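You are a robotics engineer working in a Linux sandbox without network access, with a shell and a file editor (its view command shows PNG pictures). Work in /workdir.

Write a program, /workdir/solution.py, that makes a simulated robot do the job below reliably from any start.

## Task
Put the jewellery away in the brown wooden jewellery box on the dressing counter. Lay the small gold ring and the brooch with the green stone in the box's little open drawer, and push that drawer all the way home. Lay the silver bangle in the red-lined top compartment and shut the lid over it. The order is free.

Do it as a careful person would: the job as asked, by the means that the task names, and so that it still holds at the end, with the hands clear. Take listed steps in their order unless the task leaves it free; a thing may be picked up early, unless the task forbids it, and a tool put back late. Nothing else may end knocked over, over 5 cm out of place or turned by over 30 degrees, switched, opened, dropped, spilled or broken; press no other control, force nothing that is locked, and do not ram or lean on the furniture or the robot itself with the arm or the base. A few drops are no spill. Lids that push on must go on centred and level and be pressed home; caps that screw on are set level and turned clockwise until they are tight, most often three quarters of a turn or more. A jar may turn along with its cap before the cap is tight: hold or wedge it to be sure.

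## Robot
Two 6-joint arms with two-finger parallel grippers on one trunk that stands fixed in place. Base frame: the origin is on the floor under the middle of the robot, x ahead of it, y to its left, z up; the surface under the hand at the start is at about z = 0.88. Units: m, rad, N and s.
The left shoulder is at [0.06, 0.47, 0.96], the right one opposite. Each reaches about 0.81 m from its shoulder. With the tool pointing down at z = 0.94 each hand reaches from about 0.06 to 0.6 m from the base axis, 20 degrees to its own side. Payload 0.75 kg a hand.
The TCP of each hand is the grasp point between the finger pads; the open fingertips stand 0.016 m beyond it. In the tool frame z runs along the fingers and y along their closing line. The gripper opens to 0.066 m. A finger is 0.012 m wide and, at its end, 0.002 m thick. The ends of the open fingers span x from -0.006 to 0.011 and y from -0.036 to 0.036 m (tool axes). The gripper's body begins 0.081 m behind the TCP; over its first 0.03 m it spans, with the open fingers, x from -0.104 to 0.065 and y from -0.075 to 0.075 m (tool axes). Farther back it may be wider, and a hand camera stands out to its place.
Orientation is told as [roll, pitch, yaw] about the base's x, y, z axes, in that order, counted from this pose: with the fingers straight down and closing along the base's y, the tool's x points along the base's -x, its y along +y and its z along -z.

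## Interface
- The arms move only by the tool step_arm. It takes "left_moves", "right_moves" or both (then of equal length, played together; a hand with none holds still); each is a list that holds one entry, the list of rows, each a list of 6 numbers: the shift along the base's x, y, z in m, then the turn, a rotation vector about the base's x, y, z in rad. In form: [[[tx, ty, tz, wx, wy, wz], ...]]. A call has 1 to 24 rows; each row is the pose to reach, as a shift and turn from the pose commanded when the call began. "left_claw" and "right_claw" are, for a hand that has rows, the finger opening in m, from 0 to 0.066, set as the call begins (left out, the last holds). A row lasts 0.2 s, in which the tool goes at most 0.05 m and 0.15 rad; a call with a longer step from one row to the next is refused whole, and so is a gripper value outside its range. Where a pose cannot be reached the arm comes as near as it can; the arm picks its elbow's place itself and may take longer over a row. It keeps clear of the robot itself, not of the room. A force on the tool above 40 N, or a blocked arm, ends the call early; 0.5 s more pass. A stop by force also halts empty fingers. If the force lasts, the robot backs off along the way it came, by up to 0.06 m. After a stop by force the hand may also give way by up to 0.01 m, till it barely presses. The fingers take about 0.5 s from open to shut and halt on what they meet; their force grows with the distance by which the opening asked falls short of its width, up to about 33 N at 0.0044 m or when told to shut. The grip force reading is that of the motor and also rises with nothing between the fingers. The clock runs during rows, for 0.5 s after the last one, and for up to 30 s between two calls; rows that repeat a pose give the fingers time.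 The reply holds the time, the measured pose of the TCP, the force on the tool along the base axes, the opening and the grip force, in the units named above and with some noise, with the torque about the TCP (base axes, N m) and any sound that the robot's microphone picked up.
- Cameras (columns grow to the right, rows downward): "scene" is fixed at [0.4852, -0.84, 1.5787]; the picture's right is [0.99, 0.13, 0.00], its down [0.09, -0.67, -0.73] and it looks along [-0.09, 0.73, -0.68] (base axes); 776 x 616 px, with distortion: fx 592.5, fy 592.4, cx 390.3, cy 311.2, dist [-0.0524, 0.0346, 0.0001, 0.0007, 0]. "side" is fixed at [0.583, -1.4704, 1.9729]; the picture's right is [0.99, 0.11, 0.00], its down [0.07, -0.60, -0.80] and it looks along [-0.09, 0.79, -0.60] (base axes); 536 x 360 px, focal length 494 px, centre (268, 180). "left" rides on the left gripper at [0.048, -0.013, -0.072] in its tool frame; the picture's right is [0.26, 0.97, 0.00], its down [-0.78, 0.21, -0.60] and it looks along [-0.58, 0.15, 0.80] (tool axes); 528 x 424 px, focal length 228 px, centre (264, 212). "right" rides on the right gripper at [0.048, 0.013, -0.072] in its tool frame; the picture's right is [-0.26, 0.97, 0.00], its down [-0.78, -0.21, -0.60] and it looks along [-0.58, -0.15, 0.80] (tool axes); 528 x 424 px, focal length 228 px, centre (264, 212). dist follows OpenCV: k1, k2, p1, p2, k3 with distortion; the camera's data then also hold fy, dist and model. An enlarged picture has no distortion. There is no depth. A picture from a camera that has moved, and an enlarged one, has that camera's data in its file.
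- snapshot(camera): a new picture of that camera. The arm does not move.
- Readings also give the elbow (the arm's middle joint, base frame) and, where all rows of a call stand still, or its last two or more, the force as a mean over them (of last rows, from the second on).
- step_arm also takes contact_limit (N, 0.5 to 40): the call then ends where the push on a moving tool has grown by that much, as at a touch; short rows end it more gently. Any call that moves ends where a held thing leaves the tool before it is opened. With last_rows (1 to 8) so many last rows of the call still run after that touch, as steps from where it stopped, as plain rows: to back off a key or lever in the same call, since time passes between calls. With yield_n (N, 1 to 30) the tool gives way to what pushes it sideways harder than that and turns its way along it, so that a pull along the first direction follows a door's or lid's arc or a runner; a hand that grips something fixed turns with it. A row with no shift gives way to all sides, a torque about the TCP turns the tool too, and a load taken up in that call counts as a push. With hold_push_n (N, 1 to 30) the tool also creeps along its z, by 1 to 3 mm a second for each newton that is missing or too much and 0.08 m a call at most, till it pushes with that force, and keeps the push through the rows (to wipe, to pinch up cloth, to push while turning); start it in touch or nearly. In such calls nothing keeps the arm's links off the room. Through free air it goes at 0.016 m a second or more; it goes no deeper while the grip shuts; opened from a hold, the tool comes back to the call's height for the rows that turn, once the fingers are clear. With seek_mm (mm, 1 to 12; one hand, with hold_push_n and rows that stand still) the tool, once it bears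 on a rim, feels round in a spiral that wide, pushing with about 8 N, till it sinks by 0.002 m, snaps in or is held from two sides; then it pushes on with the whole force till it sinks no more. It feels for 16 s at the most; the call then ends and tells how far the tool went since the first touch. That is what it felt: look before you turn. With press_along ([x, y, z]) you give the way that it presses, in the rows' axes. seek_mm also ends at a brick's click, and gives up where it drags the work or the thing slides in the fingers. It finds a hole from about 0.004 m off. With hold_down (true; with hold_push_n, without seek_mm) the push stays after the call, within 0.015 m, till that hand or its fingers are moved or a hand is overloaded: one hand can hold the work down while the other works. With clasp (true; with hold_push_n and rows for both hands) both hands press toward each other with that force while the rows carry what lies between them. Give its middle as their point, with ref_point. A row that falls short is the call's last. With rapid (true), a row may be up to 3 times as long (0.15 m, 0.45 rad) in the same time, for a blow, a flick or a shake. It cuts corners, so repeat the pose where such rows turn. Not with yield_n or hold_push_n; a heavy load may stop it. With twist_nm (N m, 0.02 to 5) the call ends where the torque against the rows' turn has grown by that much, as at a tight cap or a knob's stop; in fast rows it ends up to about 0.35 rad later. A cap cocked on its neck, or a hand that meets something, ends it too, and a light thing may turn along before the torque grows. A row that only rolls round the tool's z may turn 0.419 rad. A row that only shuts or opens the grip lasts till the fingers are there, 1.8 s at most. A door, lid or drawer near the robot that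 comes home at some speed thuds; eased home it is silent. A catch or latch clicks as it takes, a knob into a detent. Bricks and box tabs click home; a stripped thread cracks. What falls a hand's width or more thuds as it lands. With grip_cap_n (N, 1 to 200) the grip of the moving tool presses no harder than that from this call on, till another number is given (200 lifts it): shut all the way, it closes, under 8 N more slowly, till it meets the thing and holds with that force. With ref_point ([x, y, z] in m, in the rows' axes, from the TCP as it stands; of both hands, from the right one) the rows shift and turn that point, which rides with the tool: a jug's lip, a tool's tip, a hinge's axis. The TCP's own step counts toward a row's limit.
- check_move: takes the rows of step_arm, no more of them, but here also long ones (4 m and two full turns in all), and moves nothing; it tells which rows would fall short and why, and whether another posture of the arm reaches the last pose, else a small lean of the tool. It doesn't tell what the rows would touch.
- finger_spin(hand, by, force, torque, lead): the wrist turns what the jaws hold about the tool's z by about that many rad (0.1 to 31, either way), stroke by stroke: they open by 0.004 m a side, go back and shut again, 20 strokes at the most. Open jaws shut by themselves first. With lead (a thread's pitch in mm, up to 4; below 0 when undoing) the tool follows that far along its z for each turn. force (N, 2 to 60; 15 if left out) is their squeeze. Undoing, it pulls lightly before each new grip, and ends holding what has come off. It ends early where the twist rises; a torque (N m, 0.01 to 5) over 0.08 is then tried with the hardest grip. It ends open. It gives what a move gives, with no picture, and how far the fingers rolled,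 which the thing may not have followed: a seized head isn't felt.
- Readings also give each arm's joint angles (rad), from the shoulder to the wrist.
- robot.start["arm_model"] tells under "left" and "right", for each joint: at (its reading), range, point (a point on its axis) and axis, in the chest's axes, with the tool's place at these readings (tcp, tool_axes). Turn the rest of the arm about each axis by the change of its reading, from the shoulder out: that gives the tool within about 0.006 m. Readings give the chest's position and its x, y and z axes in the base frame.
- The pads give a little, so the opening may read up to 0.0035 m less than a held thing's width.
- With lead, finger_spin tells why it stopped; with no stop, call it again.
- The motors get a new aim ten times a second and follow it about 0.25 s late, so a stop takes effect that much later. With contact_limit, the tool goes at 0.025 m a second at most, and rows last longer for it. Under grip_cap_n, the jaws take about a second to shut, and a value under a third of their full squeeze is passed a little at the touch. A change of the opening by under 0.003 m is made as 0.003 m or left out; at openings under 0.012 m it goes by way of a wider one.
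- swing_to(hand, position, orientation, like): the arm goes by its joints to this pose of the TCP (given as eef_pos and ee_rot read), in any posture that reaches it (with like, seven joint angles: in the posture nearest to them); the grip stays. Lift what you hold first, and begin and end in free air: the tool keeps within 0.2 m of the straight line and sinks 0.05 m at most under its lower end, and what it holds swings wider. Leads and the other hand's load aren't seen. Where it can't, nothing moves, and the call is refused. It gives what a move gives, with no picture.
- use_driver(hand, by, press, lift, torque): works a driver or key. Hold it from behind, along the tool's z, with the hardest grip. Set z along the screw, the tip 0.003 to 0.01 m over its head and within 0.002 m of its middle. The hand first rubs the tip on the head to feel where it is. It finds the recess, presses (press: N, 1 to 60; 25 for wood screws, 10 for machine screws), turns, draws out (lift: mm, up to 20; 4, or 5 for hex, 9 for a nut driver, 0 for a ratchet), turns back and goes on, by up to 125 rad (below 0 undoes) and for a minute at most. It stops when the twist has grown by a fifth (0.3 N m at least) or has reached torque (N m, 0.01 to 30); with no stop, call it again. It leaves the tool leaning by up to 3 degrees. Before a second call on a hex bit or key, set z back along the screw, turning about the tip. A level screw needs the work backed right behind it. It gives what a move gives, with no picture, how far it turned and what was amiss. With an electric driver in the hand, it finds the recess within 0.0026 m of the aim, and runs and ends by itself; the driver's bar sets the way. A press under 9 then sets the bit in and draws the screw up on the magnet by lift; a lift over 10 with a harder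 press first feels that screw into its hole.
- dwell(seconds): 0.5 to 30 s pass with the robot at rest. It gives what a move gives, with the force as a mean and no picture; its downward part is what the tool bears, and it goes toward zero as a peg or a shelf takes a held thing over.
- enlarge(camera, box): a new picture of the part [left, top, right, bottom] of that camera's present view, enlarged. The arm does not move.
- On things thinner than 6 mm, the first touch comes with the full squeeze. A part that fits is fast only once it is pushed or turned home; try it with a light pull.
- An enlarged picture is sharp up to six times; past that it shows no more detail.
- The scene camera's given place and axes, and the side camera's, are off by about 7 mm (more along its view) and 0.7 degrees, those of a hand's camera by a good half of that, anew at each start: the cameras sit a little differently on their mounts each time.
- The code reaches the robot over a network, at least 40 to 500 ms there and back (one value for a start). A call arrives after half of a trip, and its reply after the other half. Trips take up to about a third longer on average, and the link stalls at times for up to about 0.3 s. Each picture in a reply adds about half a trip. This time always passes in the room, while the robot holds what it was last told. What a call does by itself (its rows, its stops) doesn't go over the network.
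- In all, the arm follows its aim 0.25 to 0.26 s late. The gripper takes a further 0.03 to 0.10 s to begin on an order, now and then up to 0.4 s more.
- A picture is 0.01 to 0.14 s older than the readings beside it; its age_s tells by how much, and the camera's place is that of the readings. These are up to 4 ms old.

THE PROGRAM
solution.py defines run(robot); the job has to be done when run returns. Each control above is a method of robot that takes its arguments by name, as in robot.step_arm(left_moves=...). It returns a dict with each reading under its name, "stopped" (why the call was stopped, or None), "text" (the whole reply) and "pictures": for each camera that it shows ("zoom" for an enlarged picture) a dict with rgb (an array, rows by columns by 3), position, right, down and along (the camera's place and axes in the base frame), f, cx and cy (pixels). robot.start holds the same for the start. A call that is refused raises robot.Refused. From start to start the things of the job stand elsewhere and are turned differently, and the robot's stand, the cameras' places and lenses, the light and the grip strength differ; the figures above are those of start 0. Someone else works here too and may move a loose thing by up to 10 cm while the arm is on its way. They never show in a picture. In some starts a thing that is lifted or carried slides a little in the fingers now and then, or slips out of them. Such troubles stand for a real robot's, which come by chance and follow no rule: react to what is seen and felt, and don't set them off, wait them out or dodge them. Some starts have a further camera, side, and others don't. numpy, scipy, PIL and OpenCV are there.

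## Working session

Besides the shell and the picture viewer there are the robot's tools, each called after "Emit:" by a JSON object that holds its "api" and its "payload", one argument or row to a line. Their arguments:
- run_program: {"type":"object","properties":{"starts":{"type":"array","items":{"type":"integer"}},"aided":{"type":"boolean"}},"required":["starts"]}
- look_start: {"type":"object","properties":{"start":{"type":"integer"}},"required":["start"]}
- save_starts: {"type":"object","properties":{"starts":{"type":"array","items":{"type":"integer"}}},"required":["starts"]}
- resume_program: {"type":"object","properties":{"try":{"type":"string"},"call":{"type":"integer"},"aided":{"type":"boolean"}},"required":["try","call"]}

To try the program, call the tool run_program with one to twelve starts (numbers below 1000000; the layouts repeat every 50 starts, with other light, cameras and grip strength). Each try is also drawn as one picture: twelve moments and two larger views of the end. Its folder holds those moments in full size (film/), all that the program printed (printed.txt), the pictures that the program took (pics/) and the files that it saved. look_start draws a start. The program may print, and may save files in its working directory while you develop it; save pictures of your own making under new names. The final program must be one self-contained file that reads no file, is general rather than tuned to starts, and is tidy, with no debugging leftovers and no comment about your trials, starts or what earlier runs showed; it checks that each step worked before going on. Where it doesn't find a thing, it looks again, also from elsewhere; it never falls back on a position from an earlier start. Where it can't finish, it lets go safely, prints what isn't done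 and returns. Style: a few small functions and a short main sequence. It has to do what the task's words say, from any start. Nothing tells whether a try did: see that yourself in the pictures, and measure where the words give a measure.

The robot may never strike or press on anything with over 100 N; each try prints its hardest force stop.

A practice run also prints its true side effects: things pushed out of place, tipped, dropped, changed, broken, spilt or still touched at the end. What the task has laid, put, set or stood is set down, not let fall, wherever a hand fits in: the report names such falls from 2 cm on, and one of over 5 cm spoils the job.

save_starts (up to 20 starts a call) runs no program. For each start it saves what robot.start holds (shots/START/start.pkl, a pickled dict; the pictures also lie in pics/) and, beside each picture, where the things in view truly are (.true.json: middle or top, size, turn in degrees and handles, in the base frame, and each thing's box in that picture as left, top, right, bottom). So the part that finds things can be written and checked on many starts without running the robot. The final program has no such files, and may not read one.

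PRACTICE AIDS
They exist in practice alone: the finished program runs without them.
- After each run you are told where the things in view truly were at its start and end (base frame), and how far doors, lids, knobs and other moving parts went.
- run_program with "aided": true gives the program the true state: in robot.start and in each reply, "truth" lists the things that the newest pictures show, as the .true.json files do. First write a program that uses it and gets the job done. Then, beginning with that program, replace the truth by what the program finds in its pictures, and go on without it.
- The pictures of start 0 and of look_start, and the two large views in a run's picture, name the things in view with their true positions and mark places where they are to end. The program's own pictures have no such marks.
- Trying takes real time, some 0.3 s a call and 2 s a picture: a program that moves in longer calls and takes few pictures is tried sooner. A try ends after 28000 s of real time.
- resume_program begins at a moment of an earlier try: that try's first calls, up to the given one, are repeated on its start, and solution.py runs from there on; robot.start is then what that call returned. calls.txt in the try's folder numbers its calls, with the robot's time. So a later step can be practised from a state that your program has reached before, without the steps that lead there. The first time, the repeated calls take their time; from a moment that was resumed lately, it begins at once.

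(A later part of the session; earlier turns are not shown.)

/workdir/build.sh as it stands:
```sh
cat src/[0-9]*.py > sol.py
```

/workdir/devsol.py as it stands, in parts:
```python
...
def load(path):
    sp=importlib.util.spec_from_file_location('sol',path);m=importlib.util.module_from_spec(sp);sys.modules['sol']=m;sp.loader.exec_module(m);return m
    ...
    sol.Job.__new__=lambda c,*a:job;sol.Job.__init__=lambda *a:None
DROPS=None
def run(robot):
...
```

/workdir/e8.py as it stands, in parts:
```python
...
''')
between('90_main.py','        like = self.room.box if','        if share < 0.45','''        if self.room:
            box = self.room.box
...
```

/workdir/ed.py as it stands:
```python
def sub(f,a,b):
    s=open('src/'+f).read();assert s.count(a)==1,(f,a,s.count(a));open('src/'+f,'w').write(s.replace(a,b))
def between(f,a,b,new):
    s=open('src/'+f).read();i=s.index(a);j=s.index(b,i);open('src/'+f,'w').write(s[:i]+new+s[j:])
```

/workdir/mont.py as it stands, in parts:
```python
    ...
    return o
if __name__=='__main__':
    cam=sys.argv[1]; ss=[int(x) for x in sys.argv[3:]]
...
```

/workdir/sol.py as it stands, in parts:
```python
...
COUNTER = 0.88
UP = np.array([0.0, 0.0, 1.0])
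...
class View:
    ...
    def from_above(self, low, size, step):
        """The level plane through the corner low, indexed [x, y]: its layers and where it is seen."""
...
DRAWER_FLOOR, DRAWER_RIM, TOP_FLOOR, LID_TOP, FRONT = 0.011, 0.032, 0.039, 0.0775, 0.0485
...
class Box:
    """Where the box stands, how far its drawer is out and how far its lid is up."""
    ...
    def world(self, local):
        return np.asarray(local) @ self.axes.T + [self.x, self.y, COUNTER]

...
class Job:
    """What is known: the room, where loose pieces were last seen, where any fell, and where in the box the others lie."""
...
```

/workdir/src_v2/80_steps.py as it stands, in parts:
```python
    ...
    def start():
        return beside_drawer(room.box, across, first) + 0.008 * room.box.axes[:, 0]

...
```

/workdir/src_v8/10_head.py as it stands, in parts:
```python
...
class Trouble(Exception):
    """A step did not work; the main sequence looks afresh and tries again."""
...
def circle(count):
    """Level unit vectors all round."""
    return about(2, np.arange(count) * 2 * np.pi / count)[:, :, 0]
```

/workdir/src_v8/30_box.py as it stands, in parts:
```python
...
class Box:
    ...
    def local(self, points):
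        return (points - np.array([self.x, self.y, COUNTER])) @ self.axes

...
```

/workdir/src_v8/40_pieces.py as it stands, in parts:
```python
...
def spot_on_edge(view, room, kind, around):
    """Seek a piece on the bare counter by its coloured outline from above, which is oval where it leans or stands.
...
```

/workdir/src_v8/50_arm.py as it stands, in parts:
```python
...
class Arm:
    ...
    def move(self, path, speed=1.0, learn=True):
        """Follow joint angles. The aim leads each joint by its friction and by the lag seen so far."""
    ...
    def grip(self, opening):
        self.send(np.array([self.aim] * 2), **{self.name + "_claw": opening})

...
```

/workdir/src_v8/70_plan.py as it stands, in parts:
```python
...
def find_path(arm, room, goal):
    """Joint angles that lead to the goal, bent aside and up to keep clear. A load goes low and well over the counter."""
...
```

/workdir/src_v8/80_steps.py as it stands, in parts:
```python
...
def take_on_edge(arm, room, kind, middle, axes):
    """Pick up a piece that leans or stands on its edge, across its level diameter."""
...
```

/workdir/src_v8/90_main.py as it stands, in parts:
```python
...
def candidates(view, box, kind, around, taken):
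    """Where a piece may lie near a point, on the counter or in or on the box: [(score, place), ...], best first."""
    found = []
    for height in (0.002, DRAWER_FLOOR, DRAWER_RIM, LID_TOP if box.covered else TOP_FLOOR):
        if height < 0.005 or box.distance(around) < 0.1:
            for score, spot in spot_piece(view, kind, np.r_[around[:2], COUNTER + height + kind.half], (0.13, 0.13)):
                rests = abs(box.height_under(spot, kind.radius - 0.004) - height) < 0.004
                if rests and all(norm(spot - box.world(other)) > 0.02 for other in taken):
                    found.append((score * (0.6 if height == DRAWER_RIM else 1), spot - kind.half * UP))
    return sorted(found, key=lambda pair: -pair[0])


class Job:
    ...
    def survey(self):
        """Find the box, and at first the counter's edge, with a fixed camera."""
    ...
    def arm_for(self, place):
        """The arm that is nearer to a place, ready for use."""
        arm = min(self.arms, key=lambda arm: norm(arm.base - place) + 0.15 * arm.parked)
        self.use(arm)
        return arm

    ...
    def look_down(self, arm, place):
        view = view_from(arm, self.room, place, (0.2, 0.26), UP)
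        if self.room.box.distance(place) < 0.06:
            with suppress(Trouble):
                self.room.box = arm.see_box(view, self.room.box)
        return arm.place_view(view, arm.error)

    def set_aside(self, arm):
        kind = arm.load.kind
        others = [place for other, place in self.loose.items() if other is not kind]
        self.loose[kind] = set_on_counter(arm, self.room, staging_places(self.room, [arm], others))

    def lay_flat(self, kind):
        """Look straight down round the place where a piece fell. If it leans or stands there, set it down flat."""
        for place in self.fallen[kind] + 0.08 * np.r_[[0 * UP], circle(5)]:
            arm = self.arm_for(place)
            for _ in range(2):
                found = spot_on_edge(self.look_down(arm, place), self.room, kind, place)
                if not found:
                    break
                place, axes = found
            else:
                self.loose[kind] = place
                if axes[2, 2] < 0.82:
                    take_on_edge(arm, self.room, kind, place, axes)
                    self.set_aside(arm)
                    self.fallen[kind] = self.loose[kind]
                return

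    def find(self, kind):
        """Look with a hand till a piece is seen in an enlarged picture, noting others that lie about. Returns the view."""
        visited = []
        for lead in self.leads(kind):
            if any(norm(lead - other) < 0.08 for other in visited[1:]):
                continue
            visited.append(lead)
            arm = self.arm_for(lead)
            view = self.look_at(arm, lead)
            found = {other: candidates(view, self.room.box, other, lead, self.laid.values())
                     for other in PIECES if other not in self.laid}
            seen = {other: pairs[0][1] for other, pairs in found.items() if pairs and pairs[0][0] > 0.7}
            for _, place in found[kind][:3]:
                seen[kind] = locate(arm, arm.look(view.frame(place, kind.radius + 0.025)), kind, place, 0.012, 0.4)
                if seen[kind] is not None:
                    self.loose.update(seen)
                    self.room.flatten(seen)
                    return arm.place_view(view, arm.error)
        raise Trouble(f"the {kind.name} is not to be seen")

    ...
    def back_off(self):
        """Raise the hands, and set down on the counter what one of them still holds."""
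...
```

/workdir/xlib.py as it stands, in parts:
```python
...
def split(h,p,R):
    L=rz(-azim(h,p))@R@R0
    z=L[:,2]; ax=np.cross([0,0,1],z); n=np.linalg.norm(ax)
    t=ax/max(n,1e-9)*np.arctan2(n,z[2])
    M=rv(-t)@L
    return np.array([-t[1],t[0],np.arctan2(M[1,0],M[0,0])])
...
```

Emit:
{"api": "resume_program", "payload": {
  "try": "022_start33",
  "call": 63,
  "aided": true
}}

```text
start 33: the program ran to its end; ended at 340 s after 148 calls; force stops 0; side effects: none; picture: runs/029_start33/film.png
truly, at the start (base frame, m): ring middle [0.525, -0.345, 0.887], turned 180.0 degrees; jewel box drawer top [0.264, 0.03, 0.892], turned -27.0 degrees; brooch middle [0.502, -0.307, 0.887], turned -160.0 degrees; jewellery box drawer middle [0.263, 0.03, 0.895], slid to 0.06 (shut 0.0, open 0.06); bangle middle [0.51, -0.41, 0.888], turned 180.0 degrees; jewel box top [0.293, 0.087, 0.919], turned -27.0 degrees; jewellery box lid middle [0.315, 0.129, 1.0], turned to 85.0 degrees (shut 0.0, open 85.0); jewellery box middle [0.293, 0.087, 0.914], turned -27.0 degrees; wax pot middle [0.515, 0.08, 0.908], turned -90.0 degrees; gel brush middle [0.472, -0.13, 0.888], turned -178.0 degrees; wax warmer dial middle [0.572, 0.08, 0.91], turned to 0.0 degrees (shut 0.0, open 120.0); nail gel pot middle [0.54, -0.185, 0.891], turned 180.0 degrees; nail tip card middle [0.518, -0.09, 0.885], turned -90.0 degrees; face cloth middle [0.515, 0.27, 0.886], its own corners [[0.562, 0.371, 0.883], [0.56, 0.369, 0.889], [0.553, 0.173, 0.889], [0.558, 0.172, 0.883]], 54% lying open; trinket dish middle [0.51, -0.365, 0.887], turned -90.0 degrees; wax warmer lid middle [0.662, 0.08, 1.004], turned to -0.0 degrees (shut 0.0, open 105.0)
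truly, at the end (base frame, m): ring middle [0.234, 0.035, 0.894], turned -81.0 degrees; jewel box drawer top [0.264, 0.03, 0.891], turned -27.0 degrees; brooch middle [0.308, -0.018, 0.908], turned -133.0 degrees; jewellery box drawer middle [0.263, 0.03, 0.895], slid to 0.06 (shut 0.0, open 0.06); bangle middle [0.509, -0.411, 0.888], turned 180.0 degrees; jewel box top [0.293, 0.087, 0.919], turned -27.0 degrees; jewellery box lid middle [0.292, 0.084, 0.953], turned to -0.0 degrees (shut 0.0, open 85.0); rinse bowl middle [0.518, -0.595, 0.91], turned 180.0 degrees; heated roller middle [0.52, 0.51, 0.91], turned 180.0 degrees; toothpaste pump middle [0.52, -0.78, 0.943], turned -120.0 degrees
truly, parts that move: jewellery box drawer slides from 0 (shut) to 60 (open) mm: 60 at the start, 60 to 60 on the way, 60 at the end; jewellery box lid turns from 0 (shut) to 85 (open) degrees: 85 at the start, -0 to 85 on the way, -0 at the end; wax warmer dial turns from 0 (shut) to 120 (open) degrees: 0 at the start, 0 to 0 on the way, 0 at the end; wax warmer lid turns from 0 (shut) to 105 (open) degrees: -0 at the start, -0 to -0 on the way, -0 at the end; facial steamer switch slides from 0 (shut) to 12 (open) mm: 0 at the start, 0 to 0 on the way, 0 at the end; make-up unit top drawer slides from 0 (shut) to 420 (open) mm: 0 at the start, 0 to 0 on the way, 0 at the end; straightener arm turns from 0 (shut) to 8 (open) degrees: -0 at the start, -0 to -0 on the way, -0 at the end; hair dryer filter grille turns from 0 (shut) to 110 (open) degrees: -0 at the start, -0 to -0 on the way, -0 at the end
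Not done: lay the brooch in the drawer.
```

```bash
cd /workdir; grep -v ' mv ' runs/029_start33/trace.txt | cut -c1-180 | head -44
```

```text
  3 113.9 survey [298. 105.] yaw 242.4 drawer 58.4 lid 0.0 [0.97, 0.97, 0.83, 0.83, 0.19, 0.18, 0.74, 0.74, 0.22, 0.27, 0.75, 0.75, 0.28, 0.29, 0.76, 0.76, 0.33, 0.33, 0.97, 0.97, 
  3 113.9 STEP DONE ('ring', [280, 403, 7], 0) ('brooch', [90, 68, 35], 0)
  3 113.9 STEP DONE ('ring', [280, 403, 7], 0) ('brooch', [90, 68, 35], 0)
  6 126.2   see_box r [0.78] dtip [-0.7  3.   0.8] [298.1 104.5] yaw 242.6 drawer 60.0 lid 0.0 T [293.  87.] 243.0 0.06 -0.0
  6 126.2   edge brooch at [95.4 60.6] cam [109.9  68.5 200.3] (array([91.1, 80.1, 16.6]), 'tilt 72 facing 91') T [89.8 68.2 35. ] 0 -153.0
  9 128.6   see_box r [0.63, 0.71, 0.71] dtip [ 1.5 -0.   0.1] [297.6 104.6] yaw 242.1 drawer 60.0 lid 0.0 T [293.  87.] 243.0 0.06 -0.0
  9 128.6   edge brooch at [90.3 81.2] cam [106.9  91.9 215.6] (array([88.6, 81.7, 16.7]), 'tilt 73 facing 90') T [89.8 68.2 35. ] 0 -153.0
  9 128.6   cost take the brooch 7.1
 20 145.7     grip 0.0 17.6
 21 147.9 TROUBLE in take_on_edge the fingers missed the brooch
 21 147.9 STATE the fingers missed the brooch ('ring', [280, 403, 7], 0) ('brooch', [87, 61, 28], 57)
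 26 157.2 survey [298.3 105.3] yaw 242.7 drawer 58.9 lid 0.0 [0.97, 0.97, 0.84, 0.84, 0.18, 0.17, 0.75, 0.75, 0.22, 0.27, 0.72, 0.72, 0.26, 0.28, 0.72, 0.72, 0.3, 0.29, 0.97, 0.97,
 29 169.4   see_box r [0.77] dtip [-0.7  0.3 -0.1] [298.5 105.1] yaw 243.2 drawer 59.9 lid 0.0 T [293.  87.] 243.0 0.06 -0.0
 29 169.4   edge brooch at [96.7 59.5] cam [114.7  67.6 202.7] None T [86.7 61.  28. ] 57 -133.0
 32 172.4   see_box r [0.78] dtip [0.2 0.6 0.8] [298.4 104.9] yaw 242.9 drawer 59.2 lid 0.0 T [293.  87.] 243.0 0.06 -0.0
 32 172.4   edge brooch at [ 59.7 131.2] cam [ 78.5 129.3 204.6] None T [86.7 61.  28. ] 57 -133.0
 35 175.1   see_box r [0.86] dtip [ 1.6 -1.4  1.9] [298.2 105.6] yaw 242.8 drawer 58.4 lid 0.0 T [293.  87.] 243.0 0.06 -0.0
 35 175.1   edge brooch at [17.7 47.8] cam [ 45.1  49.3 263.8] None T [86.7 61.  28. ] 57 -133.0
 38 177.9   see_box r [0.81] dtip [ 2.3  2.  -0.2] [297.5 104.8] yaw 242.5 drawer 57.1 lid 0.1 T [293.  87.] 243.0 0.06 -0.0
 38 177.9   edge brooch at [ 83.5 -17.6] cam [ 99.7 -18.  199. ] None T [86.7 61.  28. ] 57 -133.0
 41 180.5   see_box r [0.88] dtip [-0.9  0.7 -0.5] [297.7 104.4] yaw 242.7 drawer 57.7 lid 0.1 T [293.  87.] 243.0 0.06 -0.0
 41 180.5   edge brooch at [166.7  24.7] cam [152.1  32.6 202.9] None T [86.7 61.  28. ] 57 -133.0
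 44 183.2   edge brooch at [151.5 117.5] cam [150.5 103.9 199.6] None T [86.7 61.  28. ] 57 -133.0
 47 185.7   cand brooch [(0.17, [182, 72, 882]), (0.08, [307, 0, 912])] T [308. -18. 908.]
 47 185.7   cand ring [(0.05, [309, -6, 912])] T [ 525. -345.  887.]
 48 185.7   sight brooch None [] T [308. -18. 908.] tilt 57 
 49 185.7   sight brooch None [(0.27, [308, 1, 915])] T [308. -18. 908.] tilt 57 
 50 185.7   sight brooch None [(0.08, [340, 37, 960])] T [308. -18. 908.] tilt 57 
 55 195.1   cand brooch [] T [308. -18. 908.]
 55 195.1   cand ring [(0.98, [532, -333, 882])] T [ 525. -345.  887.]
 56 197.9   cost look there 2.7
 59 201.6   cand brooch [] T [308. -18. 908.]
 59 201.6   cand ring [] T [ 525. -345.  887.]
 62 205.3   cand brooch [(0.07, [396, 81, 882])] T [308. -18. 908.]
 62 205.3   cand ring [] T [ 525. -345.  887.]
 63 205.3   sight brooch None [] T [308. -18. 908.] tilt 57 
 67 213.2   cand brooch [] T [308. -18. 908.]
 67 213.2   cand ring [] T [ 525. -345.  887.]
 70 216.2   cand brooch [(0.05, [483, -145, 882])] T [308. -18. 908.]
 70 216.2   cand ring [] T [ 525. -345.  887.]
 71 216.2   sight brooch None [] T [308. -18. 908.] tilt 57 
 74 219.4   see_box r [0.93, 0.73, 0.12, 0.83, 0.19, 0.59, 0.14, 0.62, 0.22, 0.92, 0.31] dtip [-0.7 -1.3  2.2] [298.  105.1] yaw 242.5 drawer 59.6 lid 0.0 T [293.  87.] 243.0 0.06 
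 74 219.4   cand brooch [(0.39, [309, -2, 912]), (0.29, [429, 153, 882])] T [308. -18. 908.]
 74 219.4   cand ring [(0.11, [313, 3, 912]), (0.1, [432, 147, 882])] T [ 525. -345.  887.]
```

```bash
cd /workdir; cat > t61.py <<'E'
import sys,glob,pickle,numpy as np,cv2,dataclasses,sol
from sol import *
from scipy import ndimage
def loadv(f):
    d=pickle.load(open(f,'rb'));v=d['view'];d['view']=dataclasses.replace(v,layers=v.layers.astype(np.float32),clear=v.clear.astype(np.float32));return d
def sparkle(layers,s=1.5):
    a,b=np.gradient(layers*np.float32([.5,1,1]),axis=(0,1))
    power,grain=(ndimage.gaussian_filter(m.sum(2),s) for m in(a*a+b*b,(a+1j*b)**2))
    return np.sqrt(power-np.abs(grain))
if __name__=='__main__':
    ims=[]
    for f in sys.argv[1:]:
        d=loadv('runs/'+f+'.pkl');v=d['view'];c=d['box'].world([.1,0,0]);low=np.r_[c[:2]-.11,COUNTER+.02]
        L,seen=v.from_above(low,(.22,.22),.001)
        g=np.exp(L[...,0]);rgb=np.dstack([g*np.exp(-L[...,2]),g,g*np.exp(L[...,1])]).clip(0,255).astype(np.uint8)
        sp=sparkle(L)*seen;h=cv2.applyColorMap((np.clip(sp/.12,0,1)*255).astype(np.uint8),cv2.COLORMAP_JET)
        ims.append(cv2.resize(np.vstack([rgb,h]),None,fx=1.5,fy=1.5))
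    cv2.imwrite('v/a.png',np.hstack(ims))
E
ls runs/029_start33/edge* | head -8 | tr '\n' ' '; python t61.py 028_start24/edge_009 029_start33/edge_009 029_start33/edge_029 029_start33/edge_038 029_start33/edge_041
```

```text
runs/029_start33/edge_006.pkl runs/029_start33/edge_009.pkl runs/029_start33/edge_029.pkl runs/029_start33/edge_032.pkl runs/029_start33/edge_035.pkl runs/029_start33/edge_038.pkl runs/029_start33/edge_041.pkl runs/029_start33/edge_044.pkl 
```

View /workdir/v/a.png

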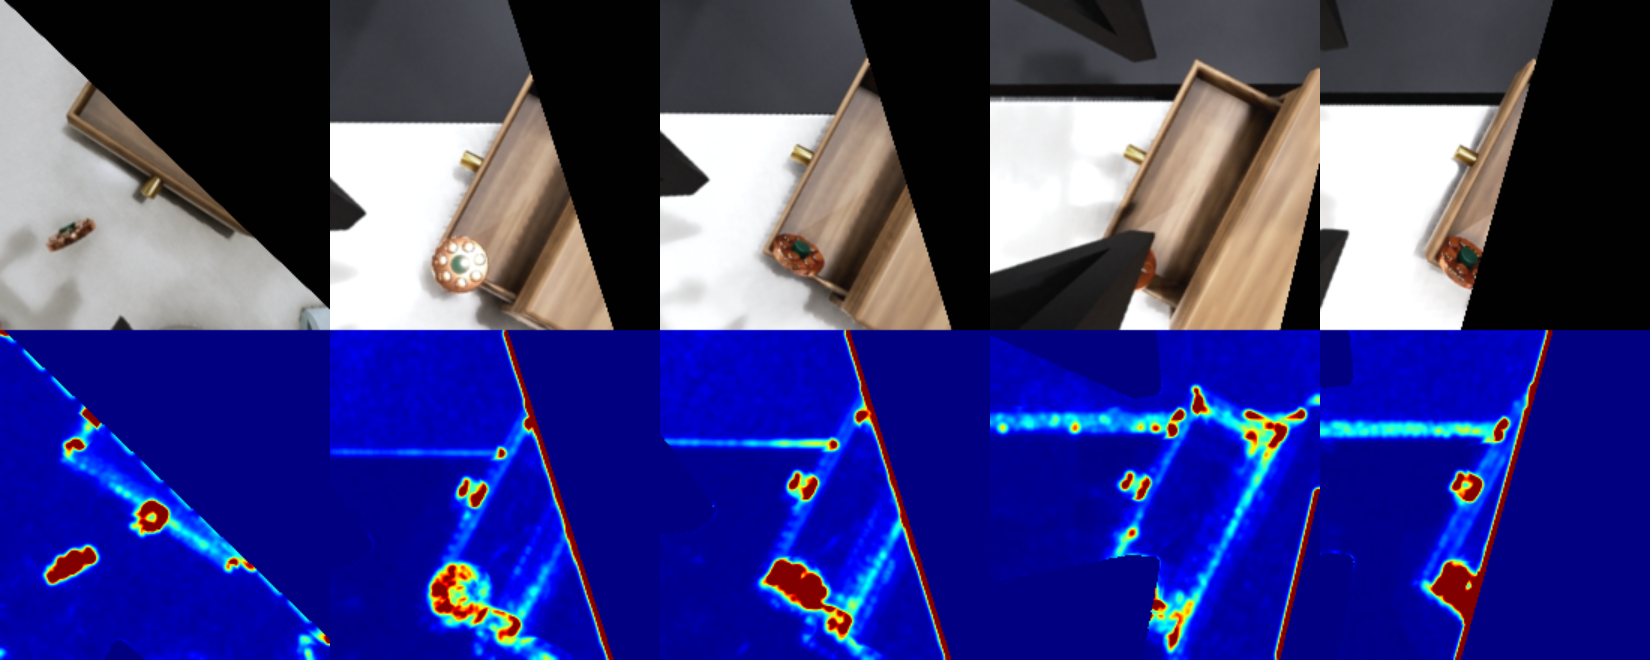

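```bash
cd /workdir; python - <<'E'
from ed import *
between('90_main.py','    def lay_flat(self, kind):','    def find(self','''    def lay_flat(self, kind):
        """Look straight down round the place where a piece fell. If it leans or stands there, set it down flat."""
        for place in self.fallen[kind] + 0.08 * np.r_[[0 * UP], circle(5)]:
            arm = self.arm_for(place)
            view = self.look_down(arm, place)
            if pose := spot_on_edge(view, self.room, kind, place):
                view = self.look_down(arm, pose[0])
                pose = spot_on_edge(view, self.room, kind, pose[0])
            flat = candidates(view, self.room.box, kind, place, self.laid.values())
            if flat and flat[0][0] > 0.5:
                self.loose[kind] = flat[0][1]
                return
            if pose and pose[1][2, 2] < 0.87:
                take_on_edge(arm, self.room, kind, *pose)
                self.set_aside(arm)
                self.fallen[kind] = self.loose[kind]
                return

''')
sub('90_main.py','(0.6 if height == DRAWER_RIM else 1)','(0.8 if height == DRAWER_RIM else 1)')
E
sh build.sh; cat > t62.py <<'E'
import sys,glob,numpy as np,sol
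from t61 import loadv
class Rm: pass
K={k.name:k for k in sol.PIECES}
for f in sum((sorted(glob.glob(f'runs/{r}/edge_*.pkl')) for r in sys.argv[1:]),[]):
    d=loadv(f);room=Rm();room.box=d['box'];room.front=d['front'];k=K[d['kind']];mm=lambda p:(room.box.local(p)*1e3).round().astype(int).tolist()
    v=sol.spot_on_edge(d['view'],room,k,d['around']);c=sol.candidates(d['view'],room.box,k,d['around'],[])
    b=d['tbox'];t=(sol.Box(*b['centre'][:2],np.radians(b['yaw']-90)).local(np.array(d['t']['centre']))*1e3).round().tolist() if b and d['t'] else None
    print(f[5:-4],k.name,'T',t,d['t'] and d['t'].get('tilt'),'| edge',v and (mm(v[0]),round(np.degrees(np.arccos(v[1][2,2])))),'| flat',[(round(s,2),mm(p)) for s,p in c[:2]])
E
python t62.py 028_start24 029_start33 | head -12
```

```text
028_start24/edge_006 brooch T [171.0, -28.0, 17.0] 90 | edge ([174, -28, 17], 77) | flat [(0.18, [11, -97, 2]), (0.1, [66, 25, 78])]
028_start24/edge_009 brooch T [171.0, -28.0, 17.0] 90 | edge ([173, -28, 17], 77) | flat [(0.05, [95, -55, 32])]
029_start33/edge_006 brooch T [90.0, 68.0, 35.0] 0 | edge ([91, 80, 17], 72) | flat [(0.79, [94, 68, 32]), (0.1, [17, 63, 78])]
029_start33/edge_009 brooch T [90.0, 68.0, 35.0] 0 | edge ([89, 82, 17], 73) | flat [(0.77, [92, 72, 32])]
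029_start33/edge_029 brooch T [87.0, 61.0, 28.0] 57 | edge None | flat [(0.14, [93, 60, 32]), (0.07, [19, 64, 78])]
029_start33/edge_032 brooch T [87.0, 61.0, 28.0] 57 | edge None | flat [(0.15, [91, 73, 32])]
029_start33/edge_035 brooch T [87.0, 61.0, 28.0] 57 | edge None | flat [(0.32, [87, 56, 32]), (0.07, [89, -87, 2])]
029_start33/edge_038 brooch T [87.0, 61.0, 28.0] 57 | edge None | flat [(0.1, [17, -102, 2]), (0.08, [10, 61, 78])]
029_start33/edge_041 brooch T [87.0, 61.0, 28.0] 57 | edge None | flat [(0.33, [89, 57, 32])]
029_start33/edge_044 brooch T [87.0, 61.0, 28.0] 57 | edge None | flat [(0.06, [90, 64, 32])]
029_start33/edge_085 brooch T [87.0, 61.0, 28.0] 57 | edge None | flat [(0.17, [93, 59, 32]), (0.12, [17, 64, 78])]
029_start33/edge_088 brooch T [87.0, 61.0, 28.0] 57 | edge None | flat []
```

Emit:
{"api": "resume_program", "payload": {
  "try": "022_start33",
  "call": 63,
  "aided": true
}}

```text
start 33: the program ran to its end; ended at 210 s after 68 calls; force stops 0; side effects: none; picture: runs/030_start33/film.png
truly, at the start (base frame, m): ring middle [0.525, -0.345, 0.887], turned 180.0 degrees; jewel box drawer top [0.264, 0.03, 0.892], turned -27.0 degrees; brooch middle [0.502, -0.307, 0.887], turned -160.0 degrees; jewellery box drawer middle [0.263, 0.03, 0.895], slid to 0.06 (shut 0.0, open 0.06); bangle middle [0.51, -0.41, 0.888], turned 180.0 degrees; jewel box top [0.293, 0.087, 0.919], turned -27.0 degrees; jewellery box lid middle [0.315, 0.129, 1.0], turned to 85.0 degrees (shut 0.0, open 85.0); jewellery box middle [0.293, 0.087, 0.914], turned -27.0 degrees; wax pot middle [0.515, 0.08, 0.908], turned -90.0 degrees; gel brush middle [0.472, -0.13, 0.888], turned -178.0 degrees; wax warmer dial middle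 [0.572, 0.08, 0.91], turned to 0.0 degrees (shut 0.0, open 120.0); nail gel pot middle [0.54, -0.185, 0.891], turned 180.0 degrees; nail tip card middle [0.518, -0.09, 0.885], turned -90.0 degrees; face cloth middle [0.515, 0.27, 0.886], its own corners [[0.562, 0.371, 0.883], [0.56, 0.369, 0.889], [0.553, 0.173, 0.889], [0.558, 0.172, 0.883]], 54% lying open; trinket dish middle [0.51, -0.365, 0.887], turned -90.0 degrees; wax warmer lid middle [0.662, 0.08, 1.004], turned to -0.0 degrees (shut 0.0, open 105.0)
truly, at the end (base frame, m): ring middle [0.236, 0.038, 0.894], turned -76.0 degrees; jewel box drawer top [0.264, 0.03, 0.891], turned -27.0 degrees; brooch middle [0.281, 0.005, 0.894], turned -152.0 degrees; jewellery box drawer middle [0.263, 0.03, 0.895], slid to 0.06 (shut 0.0, open 0.06); bangle middle [0.508, -0.412, 0.888], turned 180.0 degrees; jewel box top [0.293, 0.087, 0.919], turned -27.0 degrees; jewellery box lid middle [0.292, 0.084, 0.953], turned to -0.0 degrees (shut 0.0, open 85.0); toothpaste pump pump middle [0.515, -0.777, 1.027], slid to -0.0 (shut 0.0, open 0.012); rinse bowl middle [0.518, -0.595, 0.91], turned 180.0 degrees; heated roller middle [0.52, 0.51, 0.91], turned 180.0 degrees; toothpaste pump middle [0.52, -0.78, 0.943], turned -120.0 degrees
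truly, parts that move: jewellery box drawer slides from 0 (shut) to 60 (open) mm: 60 at the start, 60 to 60 on the way, 60 at the end; jewellery box lid turns from 0 (shut) to 85 (open) degrees: 85 at the start, -0 to 85 on the way, -0 at the end; wax warmer dial turns from 0 (shut) to 120 (open) degrees: 0 at the start, 0 to 0 on the way, 0 at the end; wax warmer lid turns from 0 (shut) to 105 (open) degrees: -0 at the start, -0 to -0 on the way, -0 at the end; nail lamp button slides from 0 (shut) to 3 (open) mm: -0 at the start, -0 to -0 on the way, -0 at the end; make-up unit top drawer slides from 0 (shut) to 420 (open) mm: 0 at the start, 0 to 0 on the way, 0 at the end; ultrasonic start button slides from 0 (shut) to 3 (open) mm: -0 at the start, -0 to -0 on the way, -0 at the end; ultrasonic cleaner lid turns from 0 (shut) to 105 (open) degrees: -0 at the start, -0 to -0 on the way, -0 at the end
The jewellery is put away.
```

```bash
cd /workdir; grep -v ' mv ' runs/030_start33/trace.txt | cut -c1-180 | head -44
```

```text
  3 113.7 survey [298. 105.] yaw 242.5 drawer 58.4 lid 0.0 [0.97, 0.97, 0.84, 0.84, 0.19, 0.17, 0.76, 0.77, 0.23, 0.27, 0.74, 0.74, 0.28, 0.29, 0.76, 0.76, 0.32, 0.32, 0.97, 0.97, 
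  3 113.7 STEP DONE ('ring', [280, 403, 7], 0) ('brooch', [90, 68, 35], 0)
  3 113.7 STEP DONE ('ring', [280, 403, 7], 0) ('brooch', [90, 68, 35], 0)
  6 125.6   see_box r [0.75] dtip [-0.6  3.   0.7] [298.1 104.6] yaw 242.6 drawer 60.0 lid 0.0 T [293.  87.] 243.0 0.06 -0.0
  6 125.6   edge brooch at [95.4 60.7] cam [110.8  68.  200.4] (array([91.6, 80.1, 16.6]), 'tilt 71 facing 91') T [89.8 68.2 35. ] 0 -153.0
  9 128.0   see_box r [0.69, 0.69, 0.69] dtip [ 0.4 -0.5  0.1] [297.9 104.7] yaw 242.7 drawer 59.9 lid 0.0 T [293.  87.] 243.0 0.06 -0.0
  9 128.0   edge brooch at [91.9 80.1] cam [109.3  89.9 216.3] (array([91.1, 80.7, 16.8]), 'tilt 74 facing 90') T [89.8 68.2 35. ] 0 -153.0
  9 128.0   cand brooch [(0.78, [317, -10, 912])] T [313. -24. 915.]
 12 131.7   cand brooch [(0.79, [316, -10, 912]), (0.18, [355, 74, 958])] T [313. -24. 915.]
 12 131.7   cand ring [(0.16, [201, 44, 912]), (0.12, [321, -15, 912])] T [ 525. -345.  887.]
 13 131.7   sight brooch [0.4 0.5 0. ] [(0.98, [316, -10, 915])] T [313. -24. 915.] tilt 0 
 13 131.7   height 2.3 -> 0.6 moved [-0.2 -0.1 -1.7]
 13 131.7   sight brooch [0.3 0.2 0. ] [(0.99, [316, -10, 915])] T [313. -24. 915.] tilt 0 
 13 131.7 TAKE right brooch [316.  -10.1 912. ] 0.0 (yaw 60 roll 0 pitch -8)
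 16 140.2   sight brooch [-4.  -0.4  0. ] [(0.98, [312, -10, 915])] T [313. -24. 915.] tilt 0 
 16 140.2   height -3.9 -> -0.7 moved [0.8 0.4 3.2]
 16 140.2   sight brooch [ 0.4 -0.   0. ] [(0.98, [314, -9, 915])] T [313. -24. 915.] tilt 0 
 18 141.4   sight brooch [-0.7 -0.3  0. ] [(0.99, [313, -9, 915])] T [313. -24. 915.] tilt 0 
 18 141.4   height -1.2 -> -0.3 moved [0.1 0.2 1. ]
 18 141.4   sight brooch [0.7 0.1 0. ] [(0.99, [314, -9, 915])] T [313. -24. 915.] tilt 0 
 20 142.6   sight brooch [-0.5 -0.   0. ] [(0.97, [313, -9, 915])] T [313. -24. 915.] tilt 0 
 21 143.9     grip 0.0334 23.0
 22 145.3 took [ 0.6  0.  -6.5] 0.0334
 22 145.3 LAY right [286.1  20.9 891. ] local [79.9 28.  11. ] (yaw 60 roll -8 pitch -15) askew 11
 24 147.8   sight brooch [-0.5 -0.4  0. ] [(0.73, [0, 0, 0])] T [287.   6. 954.] tilt 11 
 24 147.8   see_box r [0.86] dtip [3.8 0.2 1.6] [297.6 104.6] yaw 242.6 drawer 59.4 lid 0.0 T [293.  87.] 243.0 0.06 -0.0
 26 149.3   sight brooch [0.9 1.6 0. ] [(0.8, [1, 2, 0])] T [283.   6. 938.] tilt 11 
 26 149.3   see_box r [0.87] dtip [ 0.5 -0.   0.7] [297.5 104.5] yaw 242.6 drawer 59.6 lid 0.1 T [293.  87.] 243.0 0.06 -0.0
 33 159.2   see_box r [0.95, 0.71, 0.12, 0.81, 0.18, 0.58, 0.14, 0.66, 0.18, 0.95, 0.3] dtip [-0.9 -0.1  0.6] [297.7 104.6] yaw 242.3 drawer 59.8 lid 0.0 T [293.  87.] 243.0 0.06 -
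 33 159.2   cand brooch [(0.7, [285, 22, 891]), (0.05, [349, 68, 958])] T [281.   5. 894.]
 33 159.2   cand ring [] T [ 525. -345.  887.]
 34 159.2   sight brooch [-0.6 -0.2  0. ] [(0.99, [285, 22, 894])] T [281.   5. 894.] tilt 0 
 34 159.2   height 8.5 -> 5.0 moved [-0.4 -0.8 -3.4]
 34 159.2   sight brooch [1. 1. 0.] [(0.99, [284, 21, 894])] T [281.   5. 894.] tilt 0 
 34 159.2 STEP DONE ('ring', [280, 403, 7], 0) ('brooch', [79, 27, 14], 0)
 37 167.3   cand ring [(0.99, [528, -332, 882])] T [ 525. -345.  887.]
 38 167.3   sight ring [0.4 0.1 0. ] [(1.0, [528, -332, 885])] T [ 525. -345.  887.] tilt 0 
 38 167.3   height 0.9 -> 0.4 moved [-0.2  0.  -0.4]
 38 167.3   sight ring [0.4 0.2 0. ] [(1.0, [528, -332, 885])] T [ 525. -345.  887.] tilt 0 
 38 167.3 TAKE right ring [ 527.6 -331.7  882. ] 0.0 (yaw -45 roll 0 pitch -22)
 41 173.0   sight ring [0.3 0.2 0. ] [(0.99, [528, -332, 885])] T [ 525. -345.  887.] tilt 0 
 41 173.0   height 1.5 -> 0.3 moved [-0.4 -0.3 -1.3]
 41 173.0   sight ring [ 0.3 -0.   0. ] [(0.99, [527, -331, 885])] T [ 525. -345.  887.] tilt 0 
 43 174.2   sight ring [-0.2 -0.2  0. ] [(0.98, [527, -331, 885])] T [ 525. -345.  887.] tilt 0 
```

```bash
cd /workdir; cat > drops.py <<'E'
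"""dev only: open the fingers on the way to the box, to practise the recovery"""
import numpy as np,pickle
def install(sol,r,out,most=1,patience=3,finish=True,kinds=('bangle','brooch','ring'),modes=(.3,.5,.2)):
    rng=np.random.default_rng(int(abs(r.start['right_eef_pos'][0]*1e4+r.start['left_eef_pos'][1]*7e4)));count={}
    def log(*a): print('%3d %5.1f'%(r.n,r.last['clock']),*a,file=out,flush=True)
    travel=sol.travel;goal={};choose=sol.choose_laying
    def choose2(arm,room,places):
        v=choose(arm,room,places);goal['home']=min(abs(v[0][2]-.891),abs(v[0][2]-.919))<.002;return v
    def travel2(arm,room,q):
        if not(arm.load and goal.pop('home',0) and count.get(arm.load.kind,0)<most and arm.load.kind.name in kinds): return travel(arm,room,q)
        kind=arm.load.kind;count[kind]=count.get(kind,0)+1
        path=np.r_[[arm.q],sol.find_path(arm,room,q)];path=np.array([np.interp(np.linspace(0,len(path)-1,400),range(len(path)),k) for k in path.T]).T
        p,R=arm.pose(path);l=room.box.local(p+R@arm.load.middle)
        d=np.maximum(np.abs(l[:,0])-.048,np.abs(l[:,1])-.08) if kind is sol.BANGLE else np.maximum(np.abs(l[:,0]-.08)-.0285,np.abs(l[:,1])-.072)
        mode=rng.choice(3,p=modes);s=rng.uniform(-.6,1)*kind.radius
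        i=[399,max(np.argmax(d<s),10),rng.integers(40,399)][mode]
        arm.move(path[:i][::-1][::8][::-1],.6,learn=False);arm.grip(kind.width+.006);log('DROP',kind.name,'mode',mode,(l[i]*1e3).round())
        r.dwell(seconds=1);arm.grip(0.);raise sol.Trouble('dropped')
    sol.travel=travel2;sol.choose_laying=choose2
    stow=sol.Job.stow
    def stow2(job,kind):
        if kind is sol.BANGLE and 'bangle' not in kinds: job.laid[kind]=np.array([0,0,.039]);return
        return stow(job,kind)
    sol.Job.stow=stow2
    if not finish: sol.Job.shut_drawer=lambda job:None
    def landed(job):
        T=r.truth;b=T.get('jewellery box')
        if not b: return []
        box=sol.Box(*b['centre'][:2],np.radians(b['yaw']-90))
        return [(k,(box.local(np.array(T[k]['centre']))*1e3).round().astype(int).tolist(),T[k].get('tilt')) for k in('bangle','brooch','ring') if k in T]
    def attempt(job,step):
        bad=0
        while bad<patience:
            try:
                if job.upset: job.back_off()
                if job.upset or not job.room: job.survey()
                if job.upset:
                    for o in(job,*job.arms): o.robot=None
                    pickle.dump(job,open('st_%03d.pkl'%r.n,'wb'))
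                    for o in(job,*job.arms): o.robot=r
                    log('LANDED',*landed(job))
                step();job.upset=False;return True
            except (sol.Trouble,r.Refused) as t:
                job.upset=True;bad=0 if str(t)=='dropped' else bad+1
                if str(t)!='dropped': log('STATE',str(t)[:60],*landed(job));print('Trouble',str(t)[:50])
        return False
    sol.Job.attempt=attempt
E
cat > dsum.py <<'E'
import sys,glob,re
for d in sorted(glob.glob(f'runs/{sys.argv[1]}_*'),key=lambda d:int(d.split('start')[1])):
    print(d[5:]);k=None
    for l in open(d+'/trace.txt'):
        w=l.split()
        if len(w)<3: continue
        if w[2]=='DROP': k=w[3];print('  ',w[0],' '.join(w[3:]),end=' -> ')
        elif w[2]=='LANDED' and k: print(w[0],re.findall(r"\('%s', (.*?)\)"%k,l));k=None
        elif w[2]=='STATE': print('     !',w[0],l.split('STATE')[1].split('(')[0].strip())
        elif 'took on edge' in l: print('     +',w[0],'took on edge')
E
sed 's/^DROPS=None/DROPS=dict()/' devsol.py > solution.py
```

```text
(no output)
```

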